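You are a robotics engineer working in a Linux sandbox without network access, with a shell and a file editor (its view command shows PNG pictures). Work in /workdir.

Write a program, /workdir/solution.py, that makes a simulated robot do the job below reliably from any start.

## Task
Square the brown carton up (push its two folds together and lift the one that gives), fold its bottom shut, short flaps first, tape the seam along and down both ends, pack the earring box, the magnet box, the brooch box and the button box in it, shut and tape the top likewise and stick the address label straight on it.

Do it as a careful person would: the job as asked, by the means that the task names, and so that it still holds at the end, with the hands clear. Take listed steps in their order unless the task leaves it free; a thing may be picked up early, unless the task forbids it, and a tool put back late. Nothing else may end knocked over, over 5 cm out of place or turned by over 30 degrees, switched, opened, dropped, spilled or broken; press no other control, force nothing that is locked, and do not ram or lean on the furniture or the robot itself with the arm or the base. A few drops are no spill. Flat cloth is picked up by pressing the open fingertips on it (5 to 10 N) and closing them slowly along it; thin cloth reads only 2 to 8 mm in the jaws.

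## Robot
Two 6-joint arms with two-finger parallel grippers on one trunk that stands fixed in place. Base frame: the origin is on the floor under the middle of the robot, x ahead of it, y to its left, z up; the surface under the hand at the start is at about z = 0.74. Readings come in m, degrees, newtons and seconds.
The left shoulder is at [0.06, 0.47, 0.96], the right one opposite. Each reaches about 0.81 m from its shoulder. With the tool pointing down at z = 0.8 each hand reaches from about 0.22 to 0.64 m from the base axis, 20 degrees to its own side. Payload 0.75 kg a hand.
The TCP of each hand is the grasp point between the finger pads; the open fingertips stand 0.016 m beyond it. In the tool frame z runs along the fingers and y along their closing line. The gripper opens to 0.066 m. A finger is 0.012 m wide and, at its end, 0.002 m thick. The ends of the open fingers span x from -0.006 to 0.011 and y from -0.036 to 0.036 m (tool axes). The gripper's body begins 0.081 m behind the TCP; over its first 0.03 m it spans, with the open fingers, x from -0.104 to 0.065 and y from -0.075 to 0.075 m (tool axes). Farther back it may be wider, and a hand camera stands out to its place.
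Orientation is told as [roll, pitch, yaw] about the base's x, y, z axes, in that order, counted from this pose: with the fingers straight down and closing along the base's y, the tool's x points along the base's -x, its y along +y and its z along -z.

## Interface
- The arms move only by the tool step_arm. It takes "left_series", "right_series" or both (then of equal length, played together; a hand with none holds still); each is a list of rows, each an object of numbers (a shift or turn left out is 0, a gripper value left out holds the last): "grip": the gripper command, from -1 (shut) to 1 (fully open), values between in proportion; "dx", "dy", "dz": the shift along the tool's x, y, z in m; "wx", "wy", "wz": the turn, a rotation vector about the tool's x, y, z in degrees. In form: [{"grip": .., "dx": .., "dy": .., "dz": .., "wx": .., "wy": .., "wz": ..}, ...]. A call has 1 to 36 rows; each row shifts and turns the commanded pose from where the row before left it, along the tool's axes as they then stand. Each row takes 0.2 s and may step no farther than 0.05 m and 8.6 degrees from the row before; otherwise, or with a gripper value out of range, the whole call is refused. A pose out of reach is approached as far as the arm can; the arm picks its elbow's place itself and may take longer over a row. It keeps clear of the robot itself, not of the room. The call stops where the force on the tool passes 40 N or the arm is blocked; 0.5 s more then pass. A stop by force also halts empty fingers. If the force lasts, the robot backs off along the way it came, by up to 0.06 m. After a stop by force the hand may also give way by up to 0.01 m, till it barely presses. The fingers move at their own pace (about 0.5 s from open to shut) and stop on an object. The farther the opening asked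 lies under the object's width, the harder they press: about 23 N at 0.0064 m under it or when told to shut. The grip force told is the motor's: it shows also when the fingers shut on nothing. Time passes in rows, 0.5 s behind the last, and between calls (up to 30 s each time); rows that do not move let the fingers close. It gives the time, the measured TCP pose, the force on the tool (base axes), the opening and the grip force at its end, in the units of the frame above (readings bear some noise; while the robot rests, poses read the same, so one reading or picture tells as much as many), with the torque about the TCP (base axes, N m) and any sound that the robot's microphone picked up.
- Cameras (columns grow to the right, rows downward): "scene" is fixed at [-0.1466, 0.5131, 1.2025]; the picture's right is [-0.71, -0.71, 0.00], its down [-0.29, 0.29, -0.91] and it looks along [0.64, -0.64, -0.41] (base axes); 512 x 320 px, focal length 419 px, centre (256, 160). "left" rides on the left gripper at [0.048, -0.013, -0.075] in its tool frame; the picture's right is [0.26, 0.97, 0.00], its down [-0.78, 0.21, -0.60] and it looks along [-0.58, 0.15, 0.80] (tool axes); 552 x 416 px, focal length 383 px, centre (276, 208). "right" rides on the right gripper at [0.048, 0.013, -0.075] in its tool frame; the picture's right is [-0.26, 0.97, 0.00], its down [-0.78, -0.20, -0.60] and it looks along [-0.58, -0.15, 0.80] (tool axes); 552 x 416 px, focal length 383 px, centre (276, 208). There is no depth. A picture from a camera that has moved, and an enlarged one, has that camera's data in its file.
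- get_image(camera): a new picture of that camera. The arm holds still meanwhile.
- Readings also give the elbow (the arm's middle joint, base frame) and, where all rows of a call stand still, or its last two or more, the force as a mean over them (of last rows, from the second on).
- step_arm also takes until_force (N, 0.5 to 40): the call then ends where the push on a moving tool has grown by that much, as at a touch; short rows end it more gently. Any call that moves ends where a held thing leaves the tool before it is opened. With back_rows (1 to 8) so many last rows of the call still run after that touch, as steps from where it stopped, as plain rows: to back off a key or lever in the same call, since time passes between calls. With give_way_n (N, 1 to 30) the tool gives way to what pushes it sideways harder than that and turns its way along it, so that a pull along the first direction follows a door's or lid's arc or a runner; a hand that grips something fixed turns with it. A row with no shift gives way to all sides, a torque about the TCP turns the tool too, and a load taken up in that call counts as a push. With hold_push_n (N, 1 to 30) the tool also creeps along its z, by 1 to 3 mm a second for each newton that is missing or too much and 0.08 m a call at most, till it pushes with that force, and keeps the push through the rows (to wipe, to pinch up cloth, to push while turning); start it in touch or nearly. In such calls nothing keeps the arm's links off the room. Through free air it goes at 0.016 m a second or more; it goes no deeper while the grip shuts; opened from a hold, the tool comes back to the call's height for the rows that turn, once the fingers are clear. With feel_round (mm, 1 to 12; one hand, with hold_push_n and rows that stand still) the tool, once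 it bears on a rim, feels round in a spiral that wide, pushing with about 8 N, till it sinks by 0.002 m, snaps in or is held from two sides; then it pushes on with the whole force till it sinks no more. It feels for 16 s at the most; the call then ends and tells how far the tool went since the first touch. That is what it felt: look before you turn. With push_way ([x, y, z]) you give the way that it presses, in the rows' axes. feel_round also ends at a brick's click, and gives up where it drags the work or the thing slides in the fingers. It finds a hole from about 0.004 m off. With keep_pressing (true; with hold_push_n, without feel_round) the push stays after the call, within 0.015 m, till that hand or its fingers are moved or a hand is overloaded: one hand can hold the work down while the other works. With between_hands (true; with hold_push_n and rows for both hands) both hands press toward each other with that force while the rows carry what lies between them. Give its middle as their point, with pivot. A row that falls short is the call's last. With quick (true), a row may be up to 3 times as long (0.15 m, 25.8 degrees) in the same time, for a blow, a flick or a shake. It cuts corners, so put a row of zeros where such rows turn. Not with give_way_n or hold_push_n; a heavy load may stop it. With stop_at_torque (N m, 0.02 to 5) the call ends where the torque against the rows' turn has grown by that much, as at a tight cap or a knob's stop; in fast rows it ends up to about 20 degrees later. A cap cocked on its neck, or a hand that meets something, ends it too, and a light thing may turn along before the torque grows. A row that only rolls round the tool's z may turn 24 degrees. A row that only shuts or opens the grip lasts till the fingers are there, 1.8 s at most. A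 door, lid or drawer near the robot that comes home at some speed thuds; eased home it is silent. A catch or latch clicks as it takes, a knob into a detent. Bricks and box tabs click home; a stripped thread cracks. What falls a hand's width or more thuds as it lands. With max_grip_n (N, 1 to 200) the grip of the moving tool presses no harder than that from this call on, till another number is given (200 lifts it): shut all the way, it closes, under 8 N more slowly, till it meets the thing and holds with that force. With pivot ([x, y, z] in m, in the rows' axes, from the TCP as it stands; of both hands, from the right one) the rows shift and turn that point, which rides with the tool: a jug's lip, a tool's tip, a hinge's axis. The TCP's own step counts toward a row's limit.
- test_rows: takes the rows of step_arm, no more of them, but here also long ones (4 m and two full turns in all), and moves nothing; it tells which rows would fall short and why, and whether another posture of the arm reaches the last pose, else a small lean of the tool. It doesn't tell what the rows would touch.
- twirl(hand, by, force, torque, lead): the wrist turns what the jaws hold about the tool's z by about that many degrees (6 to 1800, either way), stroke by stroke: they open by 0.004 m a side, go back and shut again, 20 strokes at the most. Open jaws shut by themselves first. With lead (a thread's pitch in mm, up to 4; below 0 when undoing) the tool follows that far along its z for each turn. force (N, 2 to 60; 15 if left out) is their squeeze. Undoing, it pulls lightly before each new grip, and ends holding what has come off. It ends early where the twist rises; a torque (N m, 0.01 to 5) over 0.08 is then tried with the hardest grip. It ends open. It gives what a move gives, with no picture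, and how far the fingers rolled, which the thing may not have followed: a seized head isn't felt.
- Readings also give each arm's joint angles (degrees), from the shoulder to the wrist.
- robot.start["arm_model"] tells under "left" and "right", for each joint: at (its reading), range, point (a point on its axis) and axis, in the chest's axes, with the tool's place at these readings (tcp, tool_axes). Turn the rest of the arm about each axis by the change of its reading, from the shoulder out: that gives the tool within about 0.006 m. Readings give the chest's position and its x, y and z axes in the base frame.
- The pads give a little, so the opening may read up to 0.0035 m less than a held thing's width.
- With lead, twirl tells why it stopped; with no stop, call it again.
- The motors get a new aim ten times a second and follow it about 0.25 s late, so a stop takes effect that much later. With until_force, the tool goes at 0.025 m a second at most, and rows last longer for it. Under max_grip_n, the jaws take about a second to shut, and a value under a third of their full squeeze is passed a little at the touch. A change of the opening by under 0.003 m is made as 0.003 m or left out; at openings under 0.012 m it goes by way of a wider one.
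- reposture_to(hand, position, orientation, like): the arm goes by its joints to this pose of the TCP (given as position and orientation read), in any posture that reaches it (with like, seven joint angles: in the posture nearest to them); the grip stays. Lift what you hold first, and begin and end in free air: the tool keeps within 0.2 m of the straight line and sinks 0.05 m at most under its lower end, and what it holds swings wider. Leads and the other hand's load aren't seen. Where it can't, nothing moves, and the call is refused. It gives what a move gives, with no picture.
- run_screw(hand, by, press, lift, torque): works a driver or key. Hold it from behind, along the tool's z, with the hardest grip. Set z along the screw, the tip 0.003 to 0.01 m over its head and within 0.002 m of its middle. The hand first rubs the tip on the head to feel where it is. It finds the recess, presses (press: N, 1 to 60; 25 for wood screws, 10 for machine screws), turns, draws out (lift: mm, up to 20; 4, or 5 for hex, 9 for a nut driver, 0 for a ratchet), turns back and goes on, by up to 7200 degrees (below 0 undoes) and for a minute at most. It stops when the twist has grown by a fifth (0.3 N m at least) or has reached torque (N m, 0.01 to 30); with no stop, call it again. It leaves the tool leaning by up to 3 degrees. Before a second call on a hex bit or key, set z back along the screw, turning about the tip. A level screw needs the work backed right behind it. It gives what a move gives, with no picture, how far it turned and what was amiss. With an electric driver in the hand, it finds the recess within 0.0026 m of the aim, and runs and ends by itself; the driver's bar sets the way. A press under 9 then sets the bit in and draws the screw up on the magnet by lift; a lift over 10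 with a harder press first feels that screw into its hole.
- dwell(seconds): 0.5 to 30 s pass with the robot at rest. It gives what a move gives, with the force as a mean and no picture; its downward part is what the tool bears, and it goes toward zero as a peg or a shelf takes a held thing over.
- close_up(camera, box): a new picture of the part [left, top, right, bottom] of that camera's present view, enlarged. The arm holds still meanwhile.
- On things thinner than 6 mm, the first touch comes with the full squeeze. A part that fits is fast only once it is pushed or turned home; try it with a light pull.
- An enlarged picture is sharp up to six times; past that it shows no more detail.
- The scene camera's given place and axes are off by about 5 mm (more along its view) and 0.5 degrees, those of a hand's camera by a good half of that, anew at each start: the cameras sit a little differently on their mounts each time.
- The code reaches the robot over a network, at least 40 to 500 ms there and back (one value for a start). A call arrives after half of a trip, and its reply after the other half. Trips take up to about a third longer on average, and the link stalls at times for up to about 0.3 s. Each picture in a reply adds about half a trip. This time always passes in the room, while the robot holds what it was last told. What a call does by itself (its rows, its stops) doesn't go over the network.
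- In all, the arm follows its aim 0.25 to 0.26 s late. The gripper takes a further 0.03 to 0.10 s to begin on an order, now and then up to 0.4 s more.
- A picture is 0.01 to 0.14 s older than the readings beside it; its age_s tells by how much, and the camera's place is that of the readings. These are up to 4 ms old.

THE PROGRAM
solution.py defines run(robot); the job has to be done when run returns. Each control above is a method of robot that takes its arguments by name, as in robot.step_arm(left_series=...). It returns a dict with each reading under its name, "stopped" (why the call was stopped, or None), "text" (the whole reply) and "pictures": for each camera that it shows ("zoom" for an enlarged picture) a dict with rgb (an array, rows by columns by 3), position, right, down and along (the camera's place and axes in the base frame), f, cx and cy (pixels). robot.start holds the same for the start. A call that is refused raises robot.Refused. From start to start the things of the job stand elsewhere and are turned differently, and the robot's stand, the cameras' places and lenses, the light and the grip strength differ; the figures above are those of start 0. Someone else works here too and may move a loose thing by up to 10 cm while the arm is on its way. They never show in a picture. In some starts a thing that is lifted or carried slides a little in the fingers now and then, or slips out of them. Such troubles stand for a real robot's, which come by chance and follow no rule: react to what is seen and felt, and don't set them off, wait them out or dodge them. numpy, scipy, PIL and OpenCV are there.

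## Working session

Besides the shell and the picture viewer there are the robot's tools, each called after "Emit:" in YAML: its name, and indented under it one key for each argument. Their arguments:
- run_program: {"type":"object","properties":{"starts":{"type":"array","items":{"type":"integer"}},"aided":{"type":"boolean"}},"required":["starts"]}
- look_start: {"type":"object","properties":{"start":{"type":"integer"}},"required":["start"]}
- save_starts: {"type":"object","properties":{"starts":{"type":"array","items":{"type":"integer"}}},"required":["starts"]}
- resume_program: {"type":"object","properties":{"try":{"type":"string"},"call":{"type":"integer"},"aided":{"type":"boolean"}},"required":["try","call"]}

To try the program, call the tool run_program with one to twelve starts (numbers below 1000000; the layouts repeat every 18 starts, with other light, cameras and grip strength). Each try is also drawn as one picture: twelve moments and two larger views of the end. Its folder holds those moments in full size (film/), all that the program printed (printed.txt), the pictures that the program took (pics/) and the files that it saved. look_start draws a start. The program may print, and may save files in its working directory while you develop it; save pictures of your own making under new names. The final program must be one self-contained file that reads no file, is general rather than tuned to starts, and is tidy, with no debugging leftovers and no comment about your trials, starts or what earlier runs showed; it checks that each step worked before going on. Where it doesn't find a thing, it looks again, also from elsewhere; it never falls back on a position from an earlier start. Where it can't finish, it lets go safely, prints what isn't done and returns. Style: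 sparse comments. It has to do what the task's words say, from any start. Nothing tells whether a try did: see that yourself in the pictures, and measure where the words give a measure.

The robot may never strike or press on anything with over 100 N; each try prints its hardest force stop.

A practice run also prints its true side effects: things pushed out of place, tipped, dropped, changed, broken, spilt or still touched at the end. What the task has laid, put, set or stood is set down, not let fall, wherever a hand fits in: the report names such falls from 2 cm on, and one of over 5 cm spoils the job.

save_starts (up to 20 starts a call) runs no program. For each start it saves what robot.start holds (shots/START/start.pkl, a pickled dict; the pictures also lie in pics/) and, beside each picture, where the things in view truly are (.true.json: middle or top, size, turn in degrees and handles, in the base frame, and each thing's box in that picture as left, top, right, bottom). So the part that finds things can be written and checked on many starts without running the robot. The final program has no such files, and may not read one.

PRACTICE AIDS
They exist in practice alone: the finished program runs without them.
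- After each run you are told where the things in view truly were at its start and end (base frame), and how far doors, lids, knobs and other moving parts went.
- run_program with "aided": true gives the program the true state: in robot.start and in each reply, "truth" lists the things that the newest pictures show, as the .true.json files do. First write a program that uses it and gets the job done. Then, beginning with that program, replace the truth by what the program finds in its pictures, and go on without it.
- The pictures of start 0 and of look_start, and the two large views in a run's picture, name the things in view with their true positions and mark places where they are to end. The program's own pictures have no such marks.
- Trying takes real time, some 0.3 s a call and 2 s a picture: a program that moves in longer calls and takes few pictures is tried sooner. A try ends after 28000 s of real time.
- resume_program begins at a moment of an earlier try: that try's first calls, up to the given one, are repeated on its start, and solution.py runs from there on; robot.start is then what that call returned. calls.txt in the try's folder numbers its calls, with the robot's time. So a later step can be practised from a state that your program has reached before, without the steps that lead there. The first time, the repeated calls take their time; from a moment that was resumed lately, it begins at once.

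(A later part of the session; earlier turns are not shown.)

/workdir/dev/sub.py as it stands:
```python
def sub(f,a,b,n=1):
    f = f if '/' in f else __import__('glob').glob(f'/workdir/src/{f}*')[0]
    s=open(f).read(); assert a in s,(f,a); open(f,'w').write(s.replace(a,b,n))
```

```bash
cd /workdir; cat src/42_square.py src/25_fit.py
```

```text
    # ------------------------------------------------------------ squaring up

    def feel_table(self, hand, pose):
        """How far above the pose the fingers stand when they touch the table."""
        return -self.press(hand, pose, -4 * Z, pose.p)

    def scoop_way(self, carton, u, lean, level=(0, 0)):
        """The left fingers pin the rim of the undermost flap while a right finger lifts the fold that gives."""
        ground = carton.ground
        R = spin(0, 25) @ spin(1, -lean) @ DOWN
        pin = [ground @ with_point(R, vec(0.003 + 0.008 * np.sign(lean), -0.002, 0.016), vec(u, v, z + level[0]))
               for v, z in ((-0.131, 0.035), (-0.132, 0), (-0.131, 0.0065), (-0.117, 0.0065), (-0.116, -0.002))]

        def finger(u, z, tilt=42):
            return ground @ with_point(spin(2, 90) @ spin(0, tilt) @ spin(2, 0) @ DOWN, TIP - 0.034 * Y, vec(u, -0.02, z + level[1]))

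        arc = [finger(0.106 + 0.142 * np.cos(np.radians(a)), 0.003 + 0.142 * np.sin(np.radians(a)), 42 + 0.3 * a) for a in range(0, 46, 5)]
        return {'left': pin, 'right': [finger(0.275, 0.035), finger(0.275, 0.0008), finger(0.272, 0.003)] + arc + arc[-2:2:-1] + [finger(0.285, 0.04)]}

    def push_way(self, carton, azimuth, lean, level=(0, 0)):
        """The left fingers back one fold; the right ones push the other toward it and on past square."""
        ground = carton.ground
        R = spin(2, azimuth) @ spin(1, -lean) @ DOWN
        back = [ground @ with_point(R, TIP + 0.006 * X, vec(u, -0.025, z + level[0])) for u, z in ((-0.125, 0.04), (-0.12, 0.005), (-0.113, -0.001))]

        def fold(angle):
            return vec(0.107 + 0.152 * np.cos(np.radians(angle)), -0.025, 0.006 + level[1] + 0.15 * np.sin(np.radians(angle)))

        def finger(side, at):
            return ground @ with_point(spin(2, 90) @ spin(0, 28) @ DOWN, TIP + side * 0.0225 * Y, at)

        outer = lambda a, ahead=0.006: finger(-1, fold(a) - ahead * unit(fold(a) - fold(0) + 0.364 * X) - (0.006, 0, 0.015))
        inner = lambda a, deep: finger(1, fold(a) + (max(a - 95, 0) * 0.0005 - 0.046, 0, -deep))
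        first = max(carton.shear, 12)
        over = [inner(a, 0) for a in np.linspace(91, 135, 12)] + [inner(a, 0.002) for a in np.linspace(135, 80, 8)] + [inner(80, -0.045)]
        if first > 80:
            return {'right': [inner(first, -0.045), inner(first, 0.002)] + over}
        return {'left': back, 'right': [outer(first, -0.03) + 0.03 * Z, outer(first, -0.02)] + [outer(a) for a in np.linspace(first, 86, 14)] + over}

    SCOOPS = [(abs(u + 0.01) * 5 + lean / 200, u, lean) for u in (-0.01, -0.04, 0.02) for lean in (0, 20, 35, 44)]
    PUSHES = [(abs(azimuth) / 100 + (46 - lean) / 30, azimuth, lean) for azimuth in (0, 15, -15, 30) for lean in (46, 42)]

    def squarable(self, carton, spare):
        sheared = [carton.sheared(angle) for angle in (2, 135)]
        return (self.room_for(*sheared) > 0.003 + spare
                and all(self.choose(lambda *choices: way(carton, *choices), options, gap, ['carton', 'table'], {'carton': carton}, enough=0, least=0.05 + 35 * spare)
                        for way, options, gap in ((self.scoop_way, self.SCOOPS, {'left': 0, 'right': 0.066}),
                                                  (self.push_way, self.PUSHES, {'left': 0, 'right': 0.045}))))

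    def drag_way(self, start, shift, pivot=0.0, angle=0.0, lean=0.0):
        """The right fingertips drag the flat carton, as it would lie shifted by start; the left ones hold the point it turns about."""
        carton = self.carton
        ground, slope = carton.ground + start, np.sin(np.radians(carton.shear))
        stops = [ground.about(ground @ (pivot * X), Z * angle * s) + shift * s for s in np.linspace(0, 1, 7)]
        if self.room_for(*map(carton.laid, stops[::2])) < min(0.006, self.room_for(carton) - 0.001):
            return None
        tips = [stop @ with_point(spin(2, 90) @ DOWN, TIP, vec(0.19, 0, 0.007 + 0.15 * slope)) for stop in stops]
        ways = {'right': [tips[0] + 0.04 * Z] + tips}
        if angle:
            pin = with_point(spin(2, -90) @ spin(1, -lean) @ DOWN, TIP + 0.006 * X, ground @ vec(pivot, 0, 0.007 + (pivot + 0.105) * slope))
            ways['left'] = [pin + 0.04 * Z, pin]
        return ways

    def drag(self, *move):
        self.reach('carton', lambda: self.drag_way(0, *move), [(0,)], 'slide the flat carton', {'left': 0, 'right': 0.066}, ['table'])
        ways = self.drag_way(0, *move)
        beyond = {hand: self.press(hand, poses[1], -7 * Z, poses[1].p) for hand, poses in ways.items()}
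        tips = ways['right'][1:]
        self.move(right=[self.right.bearing(tip - beyond['right'] * Z, 3 * unit(tips[-1].p - tips[-2].p + 1e-9) - 7 * Z) for tip in tips[1:]],
                  step=0.01, twist=3, rest=2)
        self.things['carton'] = self.carton.laid(tips[-1] @ tips[0].inv @ self.carton.ground)
        self.lift_off(*ways)
        self.observe('carton')

    def lay_out(self):
        """Brings the flat carton to where both hands have room to square it up."""
        goal = None
        for attempt in range(12):
            carton = self.carton
            here = np.r_[carton.ground.p[:2], carton.yaw]
            there = goal is not None and norm((goal - here) * (1, 1, 0.003)) < 0.012
            if self.squarable(carton, 0 if there or attempt > 5 else 0.005):
                return
            if goal is None or not self.squarable(carton.laid(flat(*goal)), 0.002):
                places = sorted(np.array(list(product(np.arange(0.4, 0.48, 0.0075), np.arange(-0.21, 0, 0.02), range(-113, -75, 4)))),
                                key=lambda place: norm((place - here) * (1, 1, 0.002)) + 0.06 * (abs(place[2] - here[2]) > 3))
                goal = next((place for spare in (0.01, 0.006, 0.002) for place in places if self.squarable(carton.laid(flat(*place)), spare)), None)
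            if goal is None:
                break
            angle = goal[2] - here[2]
            options = [(0.6 * (1 - share) + np.hypot(dx, dy) * 3 + 0.2 * bool(dx or dy), vec(dx, dy, 0), 0, pivot, angle * share, lean)
                       for dx, dy, share, pivot, lean in product((0, -0.025, 0.025, -0.05, 0.05), (0, 0.04, 0.08), (1, 0.6, 0.3), (0.02, -0.07), (30, 46))]
            chosen = abs(angle) > 2 and self.choose(self.drag_way, options, 0.0, ['carton', 'table'], enough=0.4, least=0.05)
            if not chosen:
                self.drag(np.r_[(goal - here)[:2], 0])
            elif chosen[0][0].any():
                self.drag(chosen[0][0])
            else:
                self.drag(*chosen[0][1:])
        raise Trouble('there is no room to square the carton up')

    def lift_fold(self, level):
        self.lay_out()
        way = lambda *choices: self.scoop_way(self.carton, *choices, level)
        choices = self.reach('carton', way, self.SCOOPS, 'lift a fold', {'left': 0, 'right': 0.066}, ['table'])
        for k, hand in enumerate(HANDS):
            level[k] += self.feel_table(hand, way(*choices)[hand][1])
        pin, scoop = way(*choices).values()
        self.move(left=pin[2] + 0.006 * Z, right=scoop[2] + 0.006 * Z)
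        self.move(left=pin[2], right=scoop[2], rest=1)
        self.settle(*HANDS, within=0.001)
        self.move(left=pin[3], step=0.005, rest=1)
        self.press('left', pin[3] - 0.003 * Z, -9 * Z, pin[3] @ TIP)
        self.move(right=scoop[3], step=0.005, rest=1)
        self.move(right=scoop[4:], step=0.012, rest=1)
        self.move(left=[pin[2] + 0.008 * Z, pin[0]], rest=1)
        self.things['carton'] = self.carton.sheared(15)

    def push_folds(self, level):
        way = lambda *choices: self.push_way(self.carton, *choices, level)
        ways = way(*self.reach('carton', way, self.PUSHES, 'push the folds together', {'left': 0, 'right': 0.045}, ['table'],
                               lambda: {'carton': self.carton.sheared(min(self.carton.shear, 12))}))
        back, push = ways.get('left'), ways['right']
        self.move(left=back and back[1:], right=[push[1]] * 2, step=0.01, rest=1)
        self.move(right=push[2:-20], step=0.015, rest=1)
        # Past square, only the friction under a firm downward push keeps the carton from sliding.
        tip = TIP + 0.0225 * Y
        beyond = self.press('right', push[-21], -14 * Z, push[-21] @ tip)
        self.things['carton'] = self.carton.sheared(91)
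        if back:
            self.move(left=[back[1] + 0.01 * Z, back[0] - 0.12 * self.carton.pose.R[:, 0] + 0.02 * Z])
        self.move(right=[self.right.bearing(pose - beyond * Z, -force * Z, pose @ tip)
                         for pose, force in zip(push[-20:-9], np.interp(range(11), (4, 10), (14, 6)))], step=0.006, rest=1)
        self.call('dwell', seconds=5)
        self.move(right=push[-9:], step=0.015, rest=1)
        self.things['carton'] = self.carton.sheared(88)

    def square(self):
        level = [0.0, 0.0]
        for attempt in range(9):
            if abs(self.carton.shear - 90) < 3 + attempt:
                return
            (self.lift_fold if self.carton.shear < 8 else self.push_folds)(level)
            self.observe('carton')
        raise Trouble('the carton does not square up')


# ---------------------------------------------------------------- fitting models to pictures

# Logarithms of red and blue over green, and the range of brightness, all against the table's.
TINTS = [('table', 0, 0, -1.3, 0.7), ('grey', -0.02, 0.1, -0.7, 9), ('black', -0.02, 0.06, -9, -1.0),
         ('slate', -0.11, 0.17, -9, -0.5), ('paper', 0.03, 0.17, 0.1, 9), ('brown', 0.13, -0.16, -9, 9),
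         ('brown', 0.2, -0.27, -9, 9), ('orange', 0.33, -0.55, -9, 9), ('red', 0.9, 0.03, -9, 9),
         ('earring box', 0.28, 0.22, -9, 9), ('earring box', 0.38, 0.13, -9, 9), ('magnet box', -0.7, 0.1, -9, 9),
         ('magnet box', -1.1, 0.14, -9, 9), ('brooch box', 0.11, -0.75, -9, 9), ('brooch box', 0.14, -1.05, -9, 9),
         ('button box', 0.23, 0.63, -9, 9)]


def chroma(view):
    r, g, b = np.moveaxis(np.log(cv2.GaussianBlur(view.rgb.astype(np.float32), (0, 0), 0.8) + 4), 2, 0)
    return np.dstack([r - g, b - g, g])


def table_colour(views):
    """The commonest colour on the table, unless that is the carton's."""
    spots = np.array(list(product(np.arange(0.31, 0.57, 0.008), np.arange(-0.6, 0.35, 0.008), [TABLE])))
    seen = np.vstack([v.sample(chroma(v), v.project(spots[v.shows(spots)])) for v in views if v.shows(spots).any()])
    seen = seen[seen[:, 2] > np.percentile(seen[:, 2], 90) - 0.8]
    counts = np.sqrt(ndimage.gaussian_filter(np.histogram2d(seen[:, 0], seen[:, 1], 120, [(-0.6, 0.6)] * 2)[0], 1.5))
    peak = np.unravel_index((counts + 0.7 * np.roll(counts, (-13, 16), (0, 1))).argmax(), counts.shape)
    return np.median(seen[np.linalg.norm(seen[:, :2] - (vec(*peak) * 0.01 - 0.595), axis=1) < 0.05], 0)


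def classify(view, table):
    """Gives the view a map for each tint, of how surely each pixel has it."""
    a, b, light = np.moveaxis(chroma(view) - table.astype(np.float32), 2, 0)
    plain = light[(np.hypot(a, b) < 0.035) & (light > -0.8)]
    blur = 0.04 + 2 * np.exp(-light - np.float32(table[2]))
    light = light - (np.median(plain) if len(plain) > 2000 else 0)
    likely = [np.exp(-(np.hypot(a - ta, b - tb) + 0.25 * np.abs(light - np.clip(light, low, high))) / blur * 3)
              for _, ta, tb, low, high in TINTS]
    total, view.tints = sum(likely) + np.exp(-0.9 / blur), {}
    for (name, *_), share in zip(TINTS, likely):
        view.tints[name] = view.tints.get(name, 0) + (share / total).astype(np.float32)
    brown, orange = view.tints['brown'], view.tints['orange']
    view.tints.update(brown=brown + orange, orange=0.6 * brown + orange + view.tints['red'])
    return view


def likely_places(thing, views, centre, radius, yaws, count):
    """Twins of the thing, shifted and turned on the level, that lie best within its colours in all views."""
    blocks, cell = [b for b in thing.blocks() if b.tint], 0.008
    spacing = max(0.015, np.ptp(thing.corner_points(), axis=0).max() / 8)
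    reach = np.linalg.norm(thing.corner_points() - thing.middle.p, axis=1).max() + cell
    ticks = [np.arange(c - r - reach, c + r + reach, cell) for c, r in zip(centre, np.broadcast_to(radius, 2))]
    first = int(reach / cell)
    score = np.zeros((len(yaws), len(ticks[0]) - 2 * first, len(ticks[1]) - 2 * first))
    for tint in {b.tint for b in blocks}:
        points = np.vstack([b.pose.p + 0.8 * (b.points(spacing) - b.pose.p) for b in blocks if b.tint == tint])
        layers, layer = np.unique(np.round(points[:, 2] / 0.012), return_inverse=True)
        grid = np.stack(np.meshgrid(*ticks, layers * 0.012, indexing='ij'), -1)
        votes = sum(v.shows(grid) * v.sample(v.tints[tint] - v.tints['table'] - 0.5 * v.tints['grey'], v.project(grid)) for v in views)
        votes = np.tanh(votes / max(len(views) / 3, 1.5)) / len(points)
        for total, yaw in zip(score, yaws):
            offsets = np.round((points - thing.middle.p) @ spin(2, yaw).T / cell).astype(int) + first
            for (i, j, _), k in zip(offsets, layer):
                total += votes[i:i + total.shape[0], j:j + total.shape[1], k]
    peaks = np.argwhere(score == ndimage.maximum_filter(score, (3, 5, 5), mode='nearest'))
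    return [thing.changed(np.r_[vec(ticks[0][i + first], ticks[1][j + first]) - thing.middle.p[:2], 0, 0, 0, yaws[k], 0 * thing.angles])
            for k, i, j in peaks[np.argsort(-score[tuple(peaks.T)])[:count]]]


class Fit:
    """Draws the outline of a thing onto the edges in the views; spread is how far each freedom may be off."""
    LINE = np.arange(-18, 19)

    def __init__(self, thing, views, others, spread, frame=None, reach=0.024):
        self.thing, self.views, self.others, self.spread, self.frame = thing, views, others, np.asarray(spread, float), frame
        self.moved = np.zeros(len(self.spread))
        blocks, rim = thing.blocks(), []
        spacing = np.clip(np.ptp(thing.corner_points(), axis=0).max() / 22, 0.007, 0.013)
        for (k, block), a, s, t in product(enumerate(blocks), range(3), (-1, 1), (-1, 1)):
            along, u, v = np.roll(np.eye(3), -a, 0) * [[1], [s], [t]]
            n = round(2 * block.half[a] / spacing) * bool(block.tint)
            rim += [(k, (along * ((2 * i + 1) / n - 1) + u + v) * block.half, along, u, v) for i in range(n)]
        self.part, self.rim = np.array([r[0] for r in rim]), np.array([r[1:] for r in rim])
        self.tints = np.array([b.tint or '' for b in blocks])
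        self.doubt, self.hits, self.seen_part = self.spread, np.zeros(0), np.zeros(0)
        for share in (1, 0.65, 0.4, 0.25, 0, 0) if views else ():
            self.improve(max(share * reach, 0.004))
        self.agreement, self.score = self.hits.sum() / (len(self.hits) + 4), (self.hits - 0.4).sum()
        size = np.ptp(thing.corner_points(), axis=0).max()
        self.blur = max(*self.doubt[:3], *np.radians(self.doubt[3:6]) * size / 2) if self.agreement > 0.55 else np.inf
        self.sure = self.blur < 0.0026

    def missed(self, angle):
        """Whether the part of a carton that this angle bends is in view but not where it should be."""
        own = self.seen_part >= 3 if angle == 0 else self.seen_part == 3 * ((angle - 1) % 4) + 1 + (angle > 4)
        return own.sum() > 3 and self.hits[own].mean() < 0.55

    def placed(self, thing):
        solid = Solid(thing.blocks())
        rim = self.rim @ np.swapaxes(solid.R[self.part], 1, 2)
        rim[:, 0] += solid.p[self.part, 0]
        return np.moveaxis(rim, 1, 0)

    def edges(self, view, reach, points, along, u, v):
        """For the outline's points in view: index, outward way, offset of the picture's edge, its strength and the pixel size."""
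        rays, blocks, eye = points - view.pose.p, self.thing.blocks(), view.pose.p
        index = np.flatnonzero(((u * rays).sum(1) * (v * rays).sum(1) < 0) & view.shows(points))
        out = np.cross(rays[index], along[index])
        out *= np.sign((out * (u + v)[index]).sum(1, keepdims=True)) / np.linalg.norm(out, axis=1, keepdims=True)
        far, tints = np.linalg.norm(rays[index], axis=1), self.tints[self.part[index]]
        front = np.minimum(Solid(blocks).depth(eye, rays[index] + 0.0003 * out), self.others.depth(eye, rays[index] - 0.002 * out))
        behind = np.full(len(index), np.inf)
        for tint in set(tints):
            alike = Solid([b for b in blocks if b.tint == tint])
            behind[tints == tint] = np.minimum(*(alike.depth(eye, (rays[index] + past * out)[tints == tint]) for past in (0.0006, 0.0045)))
        keep = ((front - 1) * far > -0.004) & ((behind - 1) * far > 0.02)
        index, out, tints, outer = index[keep], out[keep], tints[keep], np.isinf(behind[keep])
        pixel = view.depth(points[index]) / view.f
        step = np.maximum(reach / 14, 0.6 * pixel)
        line = points[index, None] + (step[:, None] * self.LINE)[..., None] * out[:, None]
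        pixels = view.project(line)
        own = np.zeros(pixels.shape[:2])
        for tint in set(tints):
            own[tints == tint] = view.sample(view.tints[tint], pixels[tints == tint])
        inside, outside = (sum(own[:, 4 + k:own.shape[1] - 4 + k] for k in ks) / 3 for ks in ((-4, -3, -2), (2, 3, 4)))
        colour = view.sample(view.rgb, pixels).astype(float)
        slope = np.linalg.norm(colour[:, 5:-3] - colour[:, 3:-5], axis=2)
        contrast = slope / (slope + 0.3 * colour[:, 4:-4].mean(2) + 8)
        seen = ndimage.minimum_filter1d(view.shows(line), 9, axis=1)[:, 4:-4]
        strength = seen * np.where(outer[:, None], np.maximum(inside - outside, 0) * (0.5 + contrast), inside * contrast)
        best = (strength * (1 - (self.LINE[4:-4] / 20) ** 2)).argmax(1)
        near = (np.abs(np.arange(slope.shape[1]) - best[:, None]) <= 2) * slope ** 4 + 1e-9
        offset = near @ self.LINE[4:-4] / near.sum(1) * step
        keep = seen[:, 14]
        return index[keep], out[keep], offset[keep], np.clip(strength.max(1) * 2.5 - 0.5, 0, 1)[keep], pixel[keep]

    def improve(self, reach):
        thing, free, frame = self.thing, len(self.spread), self.frame or Pose(self.thing.middle.p)
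        rim = self.placed(thing)
        bends = [self.placed(thing.changed(row))[0] - rim[0] if spread > 0.5 else 0 * rim[0]
                 for row, spread in zip(np.eye(free)[6:], self.spread[6:])]
        rows, offsets, strengths, noises, parts = [], [], [], [], []
        for k, view in enumerate(self.views):
            index, out, offset, strength, pixel = self.edges(view, reach, *rim)
            shifts = np.zeros((len(index), len(self.views), 3))
            shifts[:, k] = out
            rows.append(np.column_stack([out @ frame.R, np.radians(np.cross(rim[0][index] - frame.p, out)) @ frame.R,
                                         *[(bend[index] * out).sum(1) for bend in bends], shifts.reshape(len(index), 3 * len(self.views))]))
            offsets.append(offset), strengths.append(strength), noises.append(np.hypot(0.0008, 0.7 * pixel)), parts.append(self.part[index])
        J, offset, strength, noise, self.seen_part = map(np.concatenate, (rows, offsets, strengths, noises, parts))
        # Each view may be off as a whole, the more the farther away it is.
        spread = np.r_[self.spread, np.repeat([0.0006 + 0.002 * min(norm(v.pose.p - thing.middle.p), 0.5) for v in self.views], 3)]
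        step, miss = 0, offset
        for scale in (0.6, 0.4, 0.25, 0.15, 0.15):
            weight = strength / (1 + (miss / np.maximum(scale * reach, noise)) ** 2) ** 2 / (2 * noise) ** 2
            covariance = np.linalg.inv(J.T * weight @ J + np.diag(spread ** -2))
            step = covariance @ (J.T @ (weight * offset) - np.pad(self.moved, (0, len(spread) - free)) / spread ** 2)
            miss = offset - J @ step
        self.thing, self.moved = thing.changed(step[:free], frame), self.moved + step[:free]
        self.doubt = np.sqrt(np.diag(covariance))[:free]
        self.hits = (np.abs(miss) < 2 * noise) * np.minimum(2 * strength, 1)
```

```bash
cd /workdir; sed -n 150,200p dev/h.py; cat dev/p.py | head -60; dev/go turn_1 "steps(g,'fill','fill')"; dev/dry 1 40
```

```text
    _rep = Rig.reposture
    def mark(s, name, **k): pass
    def show(*a): pass
    def state(*a): pass
def why(g, hand, poses, gap=None, touch=(), instead=None, beside=()):
    a = g.arms[hand]; out = []
    for q in a.postures(poses[0]):
        qs = a.track(poses, q); c, r = a.body(qs, each(gap, hand)); worst = []
        for name, t in {**g.things, **(instead or {})}.items():
            if not t: continue
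            d = Solid(t.blocks()).distance(c.reshape(-1, 3)).reshape(len(c), -1) - r
            if name in touch: d = d[:, :27]
            worst.append((round(d.min() * 1000), name, int(d.min(0).argmin()), f'{d.min(1).argmin()}/{len(qs)}'))
        o = g.arms[HANDS[1 - HANDS.index(hand)]]
        for k, oq in enumerate(beside): d = between((c, r), o.body(oq)) - 0.01; worst.append((round(d.min() * 1000), 'arm', int(d.min(0).argmin()), k))
        k = int(np.argmin([a.margin(x) for x in qs]))
        out.append(f'm {a.margin(qs):.0f} {np.round(qs[k]).astype(int)} q5 {np.abs(qs[:, 4]).min():.0f} {min(worst)}')
    return ' | '.join(out)
def short(o): return re.sub(r'<bound method Job.(\w+) of [^>]*>>', r'\1', short_(o))
def short_(o): return re.sub(r'np.(?:float|int)64\(([^)]*)\)', r'\1', re.sub(r'(\.\d{3})\d+', r'\1', str(o)))
_enter = Mover.enter
def enter_(s, way, options, what, gap=None, touch=(), instead=None, beside=(), **k):
    t0 = time.process_time(); keep = Mover.choose; got = []
    def choose(*a, **kk):
        r = keep(*a, **kk); Mover.choose = keep
        if r:
            sc = {h[0]: (round(s.arms[h].margin(qs)), round(1000 * Room(s, h, touch, instead, beside).clearance(qs, each(gap, h)).min())) for h, qs in r[1].items()}
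            print(f'#{s.n} {what}:', short(r[0]), str(sc).replace("'", ''), f'{time.process_time() - t0:.0f}s')
        else:
            shown = 0
            for o in sorted(options, key=lambda o: o[0]):
                w = way(*o[1:])
                if w and shown < 3:
                    shown += 1
                    for h, p in w.items(): print('  WHY', what, short(o), h, why(s, h, p, gap, touch, instead, beside))
        return r
    Mover.choose = choose
    return _enter(s, way, options, what, gap, touch, instead, beside, **k)
Mover.enter = enter_
"""perception test helpers"""
from t import *
def load(n):
    g = begin(None, f'cal_{n}'); world(g)
    V = list(views(f"{'045' if n < 9 else '052'}_start{n}").values())[:23]
    for v in V: v.pose = g.scene.pose if v.name == 'scene' else g.arms[v.name].true_camera(v.told, v.read_q)
    return g, V
def tinted(V):
    T = {c: table_colour([v for v in V if v.name == c]) for c in {v.name for v in V}}
    for v in V: classify(v, T[v.name])
    return T
COL = dict(table=(150,180,140), grey=(170,170,190), black=(0,0,0), slate=(40,60,130), paper=(255,255,255), brown=(150,100,50), orange=(255,140,0), red=(255,0,0), **{'earring box': (255,130,190), 'magnet box': (0,200,200), 'brooch box': (255,255,0), 'button box': (150,50,255)})
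def paint(v):
    t = dict(v.tints); t['orange'] = (t['orange'] - t['red'] - 0.6 * t['brown']) / 0.4; t['brown'] = t['brown'] - t['orange']
    return np.clip(sum(t[k][..., None] * np.array(c) for k, c in COL.items()), 0, 255).astype(np.uint8)
def draw(f, v, k=1.0, half=None):
    w = up(v, k); rim = f.placed(f.thing); i, out, off, s, px = f.edges(v, 0.004, *rim)
    for p, o, d, st in zip(rim[0][i], out, off, s):
        c = (v.project(p) + 0.5) * k - 0.5
        cv2.circle(w.rgb, tuple(np.round(c * 8).astype(int).tolist()), 10, (0, 255, 0) if abs(d) < 0.002 and st > 0.3 else (255, 0, 255) if st > 0.3 else (255, 0, 0), -1, cv2.LINE_AA, 3)
    return w
def gauge_of(g, V):
    """true frame -> calibrated frame"""
    others = Solid(g.things['robot'].blocks()); A = []
    for name in ['carton', *BOXES]:
        T = g.things[name]; sp = [0.02, 0.02, 0.006, 0.5, 0.5, 15] + ([1.0] + [0.01] * 8) * (name == 'carton')
        f = Fit(Fit(T, V, others, sp).thing, V, others, sp)
        for loc in ([(0, 0, 0.013)] if name in BOXES else [(-0.1, -0.075, 0.1), (0.25, -0.075, 0.1), (-0.1, -0.075, -0.1), (0.25, -0.075, -0.1)]):
            A.append((T.pose @ vec(*loc), f.thing.pose @ vec(*loc)))
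    A = np.array(A); R = Rotation.align_vectors(A[:, 1] - A[:, 1].mean(0), A[:, 0] - A[:, 0].mean(0))[0].as_matrix()
    return Pose(A[:, 1].mean(0) - R @ A[:, 0].mean(0), R)
== fill 485
#485 fold the long flaps: [1, 34, 0.04] {l: (10, 4), r: (30, 5)} 0s
#493 move the carton: [(0.385, 0.03, -88), (cage, -1, 56, 30, 180)] {l: (31, 31), r: (17, 25)} 0s
#501 pick the earring box up: [90, 22, 0, 0] {l: (12, 11)} 0s
#502 l n=32 end [ -39   19  118   13   63 -155] margin 15 at [ -39   19  118   13   63 -155] jump 7 q5min 3 <<<
#507 pack the earring box: [] {l: (16, 10)} 0s
#512 pick the magnet box up: [0, 22, 0, 0] {l: (14, 9)} 0s
#518 pack the magnet box: [] {l: (7, 10)} 0s
#524 pick the brooch box up: [180, 22, 0, 0] {l: (15, 24)} 0s
#530 pack the brooch box: [] {l: (19, 14)} 0s
#536 pick the button box up: [180, 22, 0, 0] {l: (41, 7)} 0s
#542 pack the button box: [] {l: (8, 10)} 0s
dry ok
```

```bash
cd /workdir; dev/go turn_1 "steps(g,'fill','label')"; dev/dry 1 60 | tail -42
```

```text
== fill 485
#485 fold the long flaps: [1, 34, 0.04] {l: (10, 4), r: (30, 5)} 0s
#493 move the carton: [(0.385, 0.03, -88), (cage, -1, 56, 30, 180)] {l: (31, 31), r: (17, 25)} 0s
#501 pick the earring box up: [90, 22, 0, 0] {l: (12, 11)} 0s
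#502 l n=32 end [ -39   19  118   13   63 -155] margin 15 at [ -39   19  118   13   63 -155] jump 7 q5min 3 <<<
#507 pack the earring box: [] {l: (16, 10)} 0s
#512 pick the magnet box up: [0, 22, 0, 0] {l: (14, 9)} 0s
#518 pack the magnet box: [] {l: (7, 10)} 0s
#524 pick the brooch box up: [180, 22, 0, 0] {l: (15, 24)} 0s
#530 pack the brooch box: [] {l: (19, 14)} 0s
#536 pick the button box up: [180, 22, 0, 0] {l: (41, 7)} 0s
#542 pack the button box: [] {l: (8, 10)} 0s
== shut2 548
TROUBLE no way to move the carton
dry ok
```

```bash
cd /workdir; PYTHONPATH=dev python3 - <<'E'
from sub import sub
sub('49', """            heights[side] += BOXES[name][2]
""", """            heights[side] += BOXES[name][2]
        for name in BOXES:
            del self.things[name]
""")
E
dev/go turn_1 "steps(g,'fill','label')"; dev/dry 1 60 | tail -n +12
```

```text
#542 pack the button box: [] {l: (8, 10)} 0s
== shut2 548
#548 move the carton: [(0.385, -0.03, -88), (cage, -1, 56, 30, 180)] {l: (21, 31), r: (17, 25)} 0s
#555 fold the short flaps: [1, 0.025] {l: (27, 21), r: (35, 30)} 0s
#559 r n=26 end [ 33  13 114  36  28   7] margin 21 at [  19   46   85 -116  -67   25] jump 7 q5min 2 <<<
#563 fold the long flaps: [1, 42, 0.04] {l: (19, 19), r: (41, 35)} 0s
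== seal2 569
#569 move the carton: [(0.4, -0.135, -42), (cage, 1, 20, 30, 0)] {l: (19, 20), r: (13, 41)} 0s
#572 r n=40 end [  48   14  122 -159  -28  -17] margin 15 at [  48   14  122 -159  -28  -17] jump 7 q5min 1 <<<
#578 pick the tape gun up: [0, 42] {r: (15, 28)} 0s
#584 hold the gun up: [0.13, 0.09, 80] {r: (56, 38)} 0s
#585 r n=37 end [ 29   5  79   5  58 -24] margin 38 at [ -14    6  135  -97  -25 -113] jump 3 q5min 0 <<<
  WHY tape the seam (0,) right m 26 [ 92  41  78 -63  77  50] q5 37 (-28, 'robot', 50, '44/45') | m -70 [  92   41   78 -243  -77  230] q5 37 (-28, 'robot', 50, '44/45')
TROUBLE no way to tape the seam
dry ok
```

```bash
cd /workdir; dev/go turn_1 "steps(g,'fill','shut2')"
```

```text
(no output)
```

Emit:
resume_program:
  try: "072_start1"
  call: 485
  aided: true

```text
start 1: the program ran to its end; ended at 1654 s after 273 calls; force stops 0; side effects: order back is still touched; picture: runs/073_start1/film.png
truly, at the start (base frame, m): brown carton middle [0.426, -0.021, 0.742], turned -97.0 degrees; earring box middle [0.309, 0.33, 0.753], turned -161.0 degrees; brown carton inside top [0.384, -0.016, 0.818], turned -97.0 degrees; magnet box middle [0.36, 0.175, 0.755], turned -72.0 degrees; brooch box middle [0.467, 0.209, 0.752], turned 169.0 degrees; button box middle [0.445, 0.319, 0.754], turned 4.0 degrees; address label middle [0.567, 0.21, 0.815], turned -76.0 degrees; brown carton front bottom flap middle [0.34, -0.011, 0.742], turned to 0.0 degrees (shut 90.0, open 0.0); brown carton left bottom flap middle [0.348, 0.018, 0.748], turned to 0.0 degrees (shut 90.0, open 0.0); brown carton back bottom flap middle [0.323, -0.16, 0.751], turned to 0.0 degrees (shut 90.0, open 0.0); brown carton left wall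 middle [0.43, 0.009, 0.748], turned to 2.0 degrees (shut 90.0, open 0.0); brown carton back wall middle [0.409, -0.17, 0.751], turned to 178.0 degrees (shut 90.0, open 0.0); brown carton left top flap middle [0.511, -0.001, 0.748], turned to 0.0 degrees (shut 90.0, open 0.0); brown carton front top flap middle [0.512, -0.031, 0.742], turned to 0.0 degrees (shut 90.0, open 0.0); brown carton back top flap middle [0.495, -0.18, 0.751], turned to 0.0 degrees (shut 90.0, open 0.0); carton leaflet middle [0.684, -0.096, 0.873], turned -101.0 degrees
truly, at the end (base frame, m): brown carton middle [0.357, 0.011, 0.79], turned -53.0 degrees; brooch box middle [0.329, -0.011, 0.782], turned 127.0 degrees; button box middle [0.27, -0.055, 0.788], turned -143.0 degrees; address label middle [0.568, 0.21, 0.815], turned -76.0 degrees; brown carton front top flap middle [0.38, 0.029, 0.863], turned to -49.2 degrees (shut 90.0, open 0.0); brown carton back top flap middle [0.216, -0.105, 0.863], turned to -49.4 degrees (shut 90.0, open 0.0); brown carton right top flap middle [0.339, -0.094, 0.833], turned to 92.4 degrees (shut 90.0, open 0.0); brown carton left top flap middle [0.257, 0.017, 0.832], turned to 93.3 degrees (shut 90.0, open 0.0); brown carton back wall middle [0.239, -0.087, 0.79], turned to 92.6 degrees (shut 90.0, open 0.0); brown carton right wall middle [0.363, -0.123, 0.79], turned to 87.4 degrees (shut 90.0, open 0.0); brown carton left wall middle [0.233, 0.047, 0.79], turned to 87.4 degrees (shut 90.0, open 0.0); brown carton front bottom flap middle [0.327, -0.012, 0.742], turned to 89.9 degrees (shut 90.0, open 0.0); brown carton right bottom flap middle [0.339, -0.093, 0.746], turned to 89.7 degrees (shut 90.0, open 0.0); brown carton back bottom flap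 middle [0.27, -0.064, 0.742], turned to 89.9 degrees (shut 90.0, open 0.0); brown carton left bottom flap middle [0.258, 0.017, 0.746], turned to 89.7 degrees (shut 90.0, open 0.0); carton leaflet middle [0.684, -0.096, 0.873], turned -101.0 degrees
truly, parts that move: brown carton front bottom flap turns from 90 (shut) to 0 (open) degrees: 0 at the start, 0 to 90.3 on the way, 89.9 at the end; brown carton left bottom flap turns from 90 (shut) to 0 (open) degrees: 0 at the start, 0 to 90 on the way, 89.7 at the end; brown carton back bottom flap turns from 90 (shut) to 0 (open) degrees: 0 at the start, 0 to 90.3 on the way, 89.9 at the end; brown carton left wall turns from 90 (shut) to 0 (open) degrees: 2 at the start, 2 to 87.5 on the way, 87.4 at the end; brown carton back wall turns from 90 (shut) to 0 (open) degrees: 178 at the start, 92.5 to 178 on the way, 92.6 at the end; brown carton left top flap turns from 90 (shut) to 0 (open) degrees: 0 at the start, 0 to 154.6 on the way, 93.3 at the end; brown carton front top flap turns from 90 (shut) to 0 (open) degrees: 0 at the start, -86.7 to 3.8 on the way, -49.2 at the end; brown carton back top flap turns from 90 (shut) to 0 (open) degrees: 0 at the start, -86.7 to 1.3 on the way, -49.4 at the end
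```

```bash
cd /workdir; cat $(dev/L)/log.txt | cut -c1-200 | tail -120
```

```text
== fill 485
#485 fold the long flaps: [1, 34, 0.04] {l: (10, 4), r: (30, 5)} 0s
   unm #490-492 carton [392,-31,792] yaw -90 roll -180 [87,90,90,90,90,-1,0,1,-1] d4 a0.84/137 s1.7 err [1,-2,-1] -0.1  0s
   obs #500-506 carton [391,-33,793] yaw -92 roll -179 [87,90,90,90,90,14,2,-48,1] d78 a0.76/502 s1.3 err [-1,-3,0] -0.0 [-1,0,0,0,0,64,0,1,-1] 2s
#506 move the carton: [(0.385, 0.03, -88), (cage, -1, 56, 30, 180)] {l: (31, 31), r: (18, 25)} 0s
   unm #510-512 carton [391,-30,792] yaw -91 roll -179 [88,90,90,90,90,17,3,-48,1] d6 a0.64/176 s1.3 err [0,0,-1] 0.4 [1,0,0,0,0,66,2,1,-1] 0s
   obs #513-515 carton [391,-28,793] yaw -91 roll -180 [87,90,90,90,90,-48,2,-43,0] d79 a0.73/181 s1.7 err [-1,2,0] 0.4 [0,0,0,0,0,1,1,6,-1] 1s
#515 move the carton: [(0.385, 0.03, -88), (cage, -1, 56, 30, 180)] {l: (31, 31), r: (18, 25)} 0s
   unm #518-520 carton [390,-28,793] yaw -91 roll -180 [88,90,90,90,90,-48,2,-43,1] d1 a0.73/159 s1.3 err [-1,2,0] 0.3 [0,0,0,0,0,1,1,7,0] 0s
   obs #521-523 carton [390,-28,793] yaw -91 roll -180 [88,90,90,90,90,-48,2,-43,1] d1 a0.73/199 s1.7 err [-1,2,0] 0.3 [0,0,0,0,0,2,1,6,0] 1s
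#523 move the carton: [(0.385, 0.03, -88), (cage, -1, 56, 40, 180)] {l: (34, 33), r: (22, 27)} 0s
   unm #526-528 carton [391,-28,793] yaw -91 roll -180 [88,90,90,90,90,-48,2,-43,1] d1 a0.79/144 s1.6 err [0,2,0] 0.3 [1,0,0,0,0,1,1,6,-1] 0s
   obs #534-536 carton [383,32,793] yaw -86 roll -180 [89,90,90,90,90,-41,2,-47,0] d12 a0.79/147 s2.5 err [-1,2,0] 0.2  1s
#536 pick the earring box up: [90, 22, 0, 0] {l: (12, 11)} 0s
   unm #539-541 earring box [313,329,741] yaw 18 d1 a0.94/58 s1.0 err [1,0,-1] 0.1 0s
#545 pack the earring box: [] {l: (16, 6)} 0s
   unm #547-549 carton [384,30,794] yaw -86 roll -180 [88,90,90,90,90,-41,3,-45,-1] d3 a0.87/202 s1.1 err [-1,0,1] 0.0  0s
   obs #554-559 earring box [434,29,745] yaw -88 d4 a0.88/30 s1.7 err [1,0,-1] -0.1 0s
#559 pick the magnet box up: [180, 22, 0, 0] {l: (32, 9)} 0s
   unm #561-563 magnet box [274,249,741] yaw 91 d0 a0.94/66 s1.3 err [0,1,0] -0.6 0s
#568 pack the magnet box: [] {l: (7, 10)} 0s
   unm #571-573 carton [384,29,794] yaw -87 roll -180 [87,90,90,90,90,-41,3,-45,-2] d2 a0.83/203 s1.4 err [-1,1,1] 0.2  0s
   obs #578-580 magnet box [352,26,751] yaw 3 d3 a0.73/11 s2.4 err [3,2,5] -0.2 0s
#580 pick the brooch box up: [180, 22, 0, 0] {l: (15, 24)} 0s
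   unm #583-585 brooch box [363,251,741] yaw -0 d0 a0.87/59 s1.1 err [0,0,-1] 0.3 0s
#589 pack the brooch box: [] {l: (19, 15)} 0s
   unm #592-594 carton [384,29,794] yaw -87 roll -180 [88,90,90,90,90,-41,3,-45,-2] d1 a0.86/209 s1.3 err [-1,1,1] 0.1  0s
   obs #601-603 brooch box [426,33,773] yaw -177 d1 a0.75/12 s2.4 err [-1,-1,0] -0.3 0s
#603 pick the button box up: [180, 22, 0, 0] {l: (41, 7)} 0s
   unm #606-608 button box [448,316,742] yaw -177 d1 a0.88/86 s0.9 err [0,-1,0] -0.5 0s
#615 pack the button box: [] {l: (8, 10)} 0s
   unm #618-620 carton [384,28,794] yaw -87 roll -180 [88,90,90,90,90,-41,4,-44,-2] d0 a0.84/210 s1.4 err [-1,1,1] 0.1  0s
   obs #628-630 button box [352,29,777] yaw 3 d1 a0.82/18 s1.9 err [1,0,1] -1.0 0s
MARK fill_1 call 630 073_start1
== shut2 630
#630 move the carton: [(0.385, -0.03, -88), (cage, -1, 56, 30, 180)] {l: (22, 25), r: (17, 25)} 0s
   unm #634-636 carton [384,29,793] yaw -87 roll -180 [88,90,90,90,90,-41,2,-44,-2] d2 a0.76/152 s1.4 err [-1,2,0] 0.1  0s
   obs #637-639 carton [384,30,793] yaw -87 roll -180 [88,90,90,90,90,-40,1,-41,0] d3 a0.76/151 s1.8 err [-1,2,0] 0.2  0s
#639 move the carton: [(0.385, -0.03, -88), (cage, -1, 56, 40, 180)] {l: (33, 35), r: (21, 26)} 0s
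   unm #642-644 carton [384,30,793] yaw -86 roll -180 [88,90,90,90,90,-41,1,-41,0] d1 a0.80/148 s1.6 err [-1,3,0] 0.2  0s
   obs #651-653 carton [384,-32,793] yaw -88 roll -180 [88,90,90,90,90,-38,2,-42,0] d4 a0.82/151 s2.4 err [0,0,0] 0.1  0s
#653 fold the short flaps: [1, 0.025] {l: (27, 21), r: (35, 31)} 0s
   unm #658-660 carton [385,-33,793] yaw -88 roll -180 [88,90,90,90,90,-39,0,-43,-1] d5 a0.88/161 s1.1 err [0,-1,-1] 0.0  0s
   obs #668-670 carton [387,-33,792] yaw -87 roll -180 [87,90,90,90,90,-40,90,-43,93] d5 a0.84/152 s1.6 err [0,-1,0] 0.2  0s
#670 fold the long flaps: [1, 42, 0.04] {l: (19, 19), r: (41, 36)} 0s
   unm #673-675 carton [385,-31,792] yaw -86 roll -180 [88,90,90,90,90,-43,88,-43,90] d4 a0.67/170 s1.4 err [2,1,0] 0.1 [1,0,0,0,0,2,-2,17,1] 0s
   obs #683-685 carton [354,-28,794] yaw -80 roll 180 [88,90,90,90,90,-43,84,-48,89] d155 a0.77/188 s1.5 err [-1,4,2] 0.2  2s
#685 move the carton: [(0.385, -0.03, -88), (cage, -1, 20, 40, 180)] {l: (41, 34), r: (30, 29)} 0s
   unm #690-692 carton [354,-28,794] yaw -80 roll 180 [88,90,90,90,90,-43,84,-48,89] d0 a0.31/165 s1.6 err [-2,1,2] -10.8  0s
   MOVED?
   obs #693-695 carton [356,-30,792] yaw -70 roll -180 [88,90,90,90,90,-44,86,-47,89] d30 a0.74/177 s1.5 err [0,-2,-1] -0.4  0s
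#695 move the carton: [(0.385, -0.004, -78), (cage, 1, 56, 40, 0)] {l: (31, 19), r: (35, 36)} 0s
   unm #698-700 carton [356,-29,792] yaw -70 roll -180 [87,90,90,90,90,-44,86,-49,89] d2 a0.72/77 s1.4 err [0,-1,0] -0.4  0s
   obs #708-710 carton [385,-3,792] yaw -78 roll -180 [86,90,90,90,90,-44,85,-39,90] d9 a0.85/81 s1.7 err [1,-2,-1] 0.0 [-1,0,0,0,0,-6,-1,-1,2] 0s
#710 fold the short flaps: [1, 0.025] {l: (30, 25), r: (29, 23)} 0s
   unm #716-718 carton [385,-3,792] yaw -78 roll -180 [87,90,90,90,90,-39,85,-39,90] d5 a0.75/132 s1.3 err [0,-1,-1] 0.0  0s
   obs #726-728 carton [385,-2,793] yaw -78 roll -180 [88,90,90,90,90,-38,91,-39,96] d8 a0.78/114 s1.7 err [1,-1,0] 0.0  0s
#728 fold the long flaps: [1, 42, 0.04] {l: (31, 30), r: (35, 32)} 0s
   unm #731-733 carton [383,-1,793] yaw -77 roll 180 [88,90,90,90,90,-39,90,-39,94] d5 a0.62/139 s1.5 err [2,1,0] -0.6 [1,0,0,0,0,6,-2,20,1] 0s
   obs #741-743 carton [297,-40,792] yaw -54 roll -180 [87,90,90,90,90,93,90,-5,95] d172 a0.70/163 s2.1 err [0,-1,-1] -0.3 [0,0,0,0,0,142,-2,44,2] 3s
#743 fold the long flaps: [-1, 34, 0.04] {l: (38, 25), r: (13, 13)} 0s
   unm #746-748 carton [297,-39,791] yaw -54 roll 180 [87,90,90,90,90,93,89,-5,94] d1 a0.64/73 s1.7 err [1,-1,-1] -0.4 [0,0,0,0,0,142,-14,44,-12] 0s
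   obs #756-758 carton [296,-36,792] yaw -52 roll -179 [88,90,90,90,90,-49,89,-41,93] d26 a0.71/179 s1.9 err [-1,3,0] 0.8 [0,0,0,0,0,0,-4,8,-1] 1s
  WHY move the carton (0.11, (0.385, -0.03, -88), (cage, -1, 20, 40, 180)) left m 41 [-78  26 101  17  37 -83] q5 31 (-27, 'robot', 27, '0/15') | m -31 [ -54   22  109 -198  -33  183] q5 31 (-27, 'rob
  WHY move the carton (0.11, (0.385, -0.03, -88), (cage, -1, 20, 40, 180)) right m 21 [  39   46   65   21   72 -140] q5 53 (17, 'robot', 0, '0/15') | m 15 [  39   46   65 -159  -72   40] q5 53 (17, '
  WHY move the carton (0.12, (0.385, -0.03, -88), (cage, 1, 56, 30, 0)) left m 3 [ -56   24  137 -164   37   24] q5 37 (-31, 'feeder', 25, '14/15') | m -39 [ -25   47   84  111  -60 -209] q5 37 (-31, 
  WHY move the carton (0.12, (0.385, -0.03, -88), (cage, 1, 56, 30, 0)) right m 32 [ 35  23 141 128  45  45] q5 42 (17, 'robot', 25, '14/15') | m 32 [  35   23  141  -52  -45 -135] q5 42 (17, 'robot',
  WHY move the carton (0.12, (0.385, -0.03, -88), (cage, -1, 56, 30, 0)) left m -44 [-48  27 128 217  35 -48] q5 34 (-52, 'robot', 25, '0/15') | m -58 [ -48   27  128   37  -35 -228] q5 34 (-52, 'robo
  WHY move the carton (0.12, (0.385, -0.03, -88), (cage, -1, 56, 30, 0)) right m -1 [29 68 40 50 99 32] q5 64 (1, 'leaflet', 25, '14/15') | m -1 [  29   68   40 -130  -99 -148] q5 64 (1, 'leaflet', 25
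TROUBLE no way to move the carton
MARK trouble_1 call 758 073_start1
```

View /workdir/runs/073_start1/film.png

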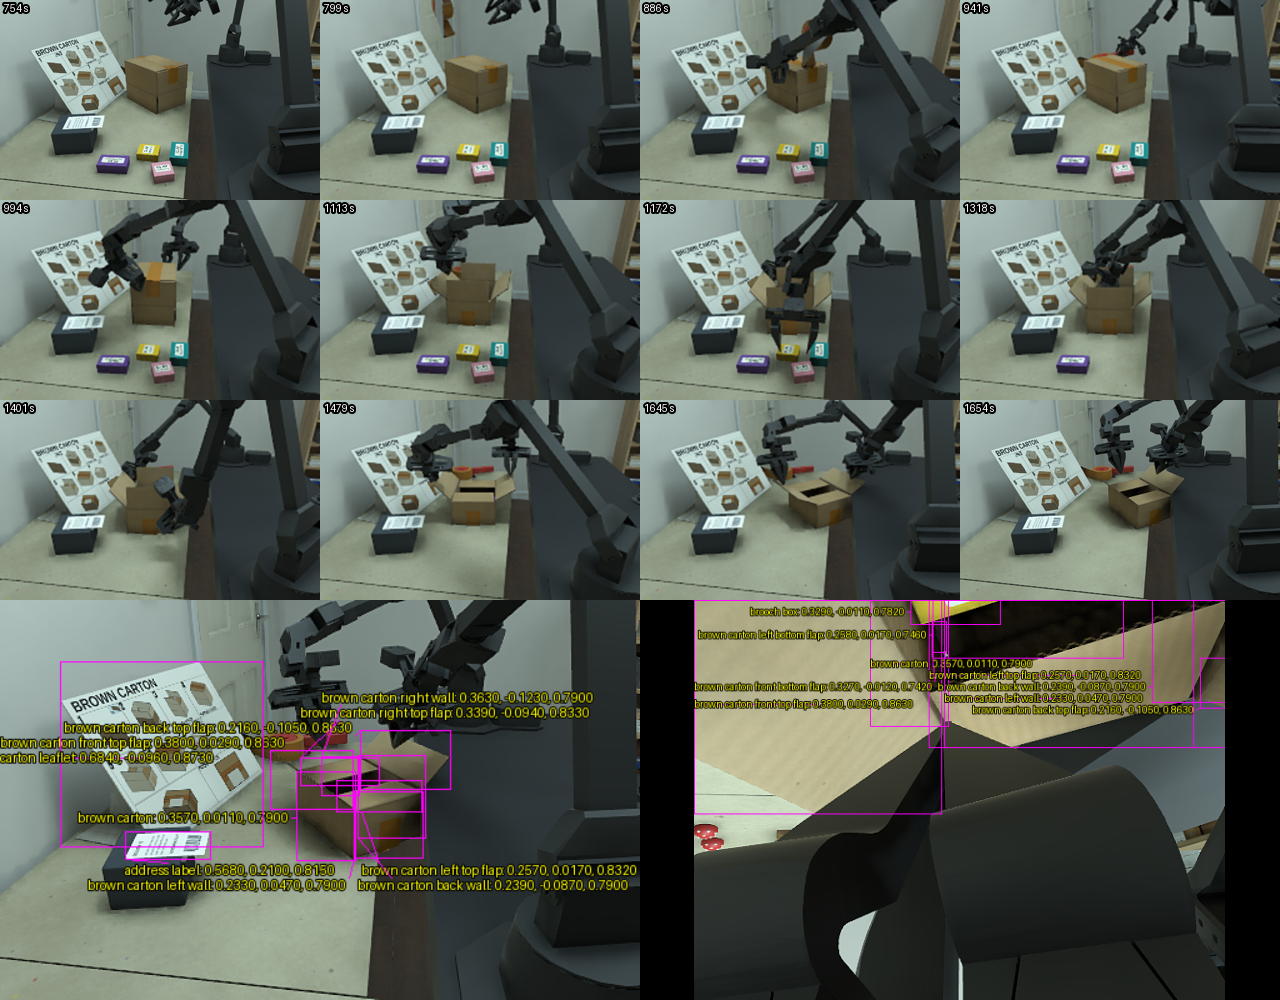

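```bash
cd /workdir; dev/sv -c 4 -s 0.6 500 501 502 503 504 505 506 741 742 743
```

```text
[690, 691, 692, 693, 694, 695, 698, 699, 700, 708, 709, 710, 716, 717, 718, 726, 727, 728, 731, 732, 733, 741, 742, 743, 746, 747, 748, 756, 757, 758]Traceback (most recent call last):
  File "/workdir/dev/sv", line 9, in <module>
    print(ks[-30:]);sheet([V[k] for k in sel],int(o['-c']),float(o['-s']))
                           ~^^^
KeyError: 503
```

View /workdir/tmp/m.png

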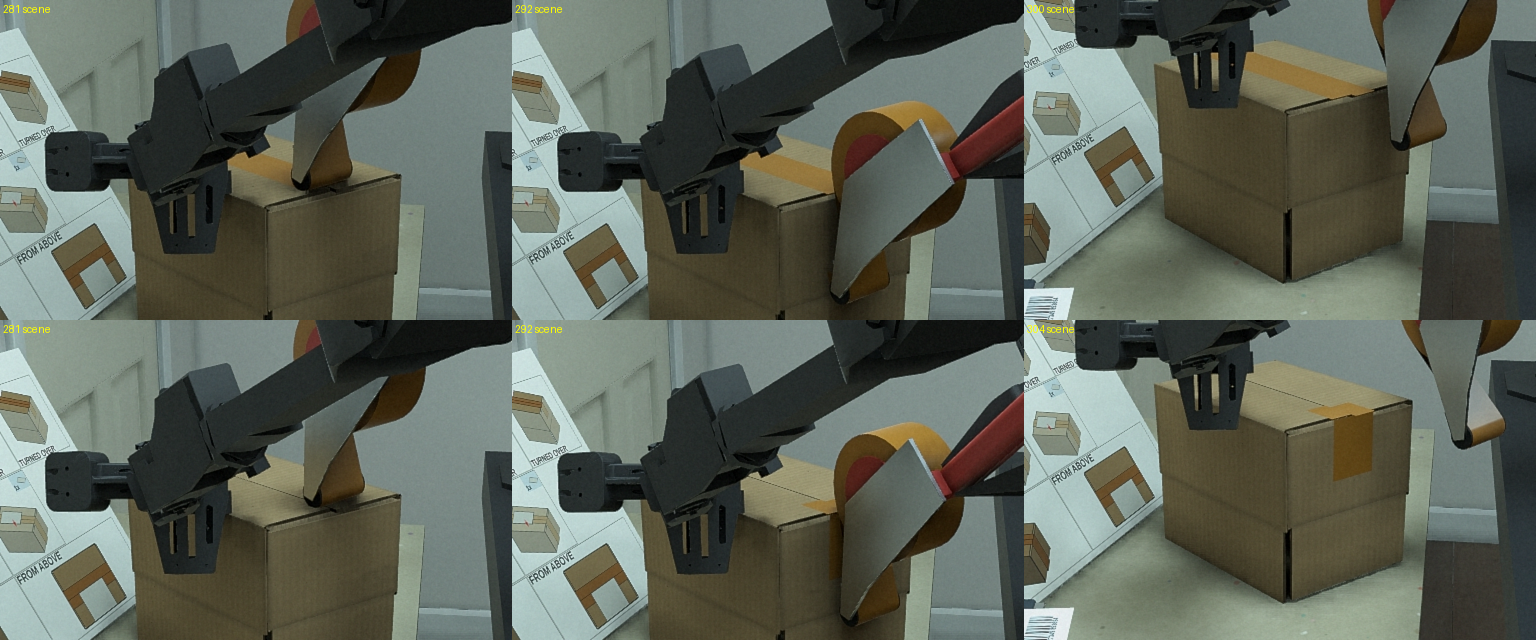

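```bash
cd /workdir; sed -i 's/sheet(\[V\[k\] for k in sel\]/sheet([V[k] for k in sel if k in V]/; s/print(ks\[-30:\]);//' dev/sv; dev/sv -c 4 -s 0.6 500 501 502 503 504 505 506 741 742 743
```

```text
(no output)
```

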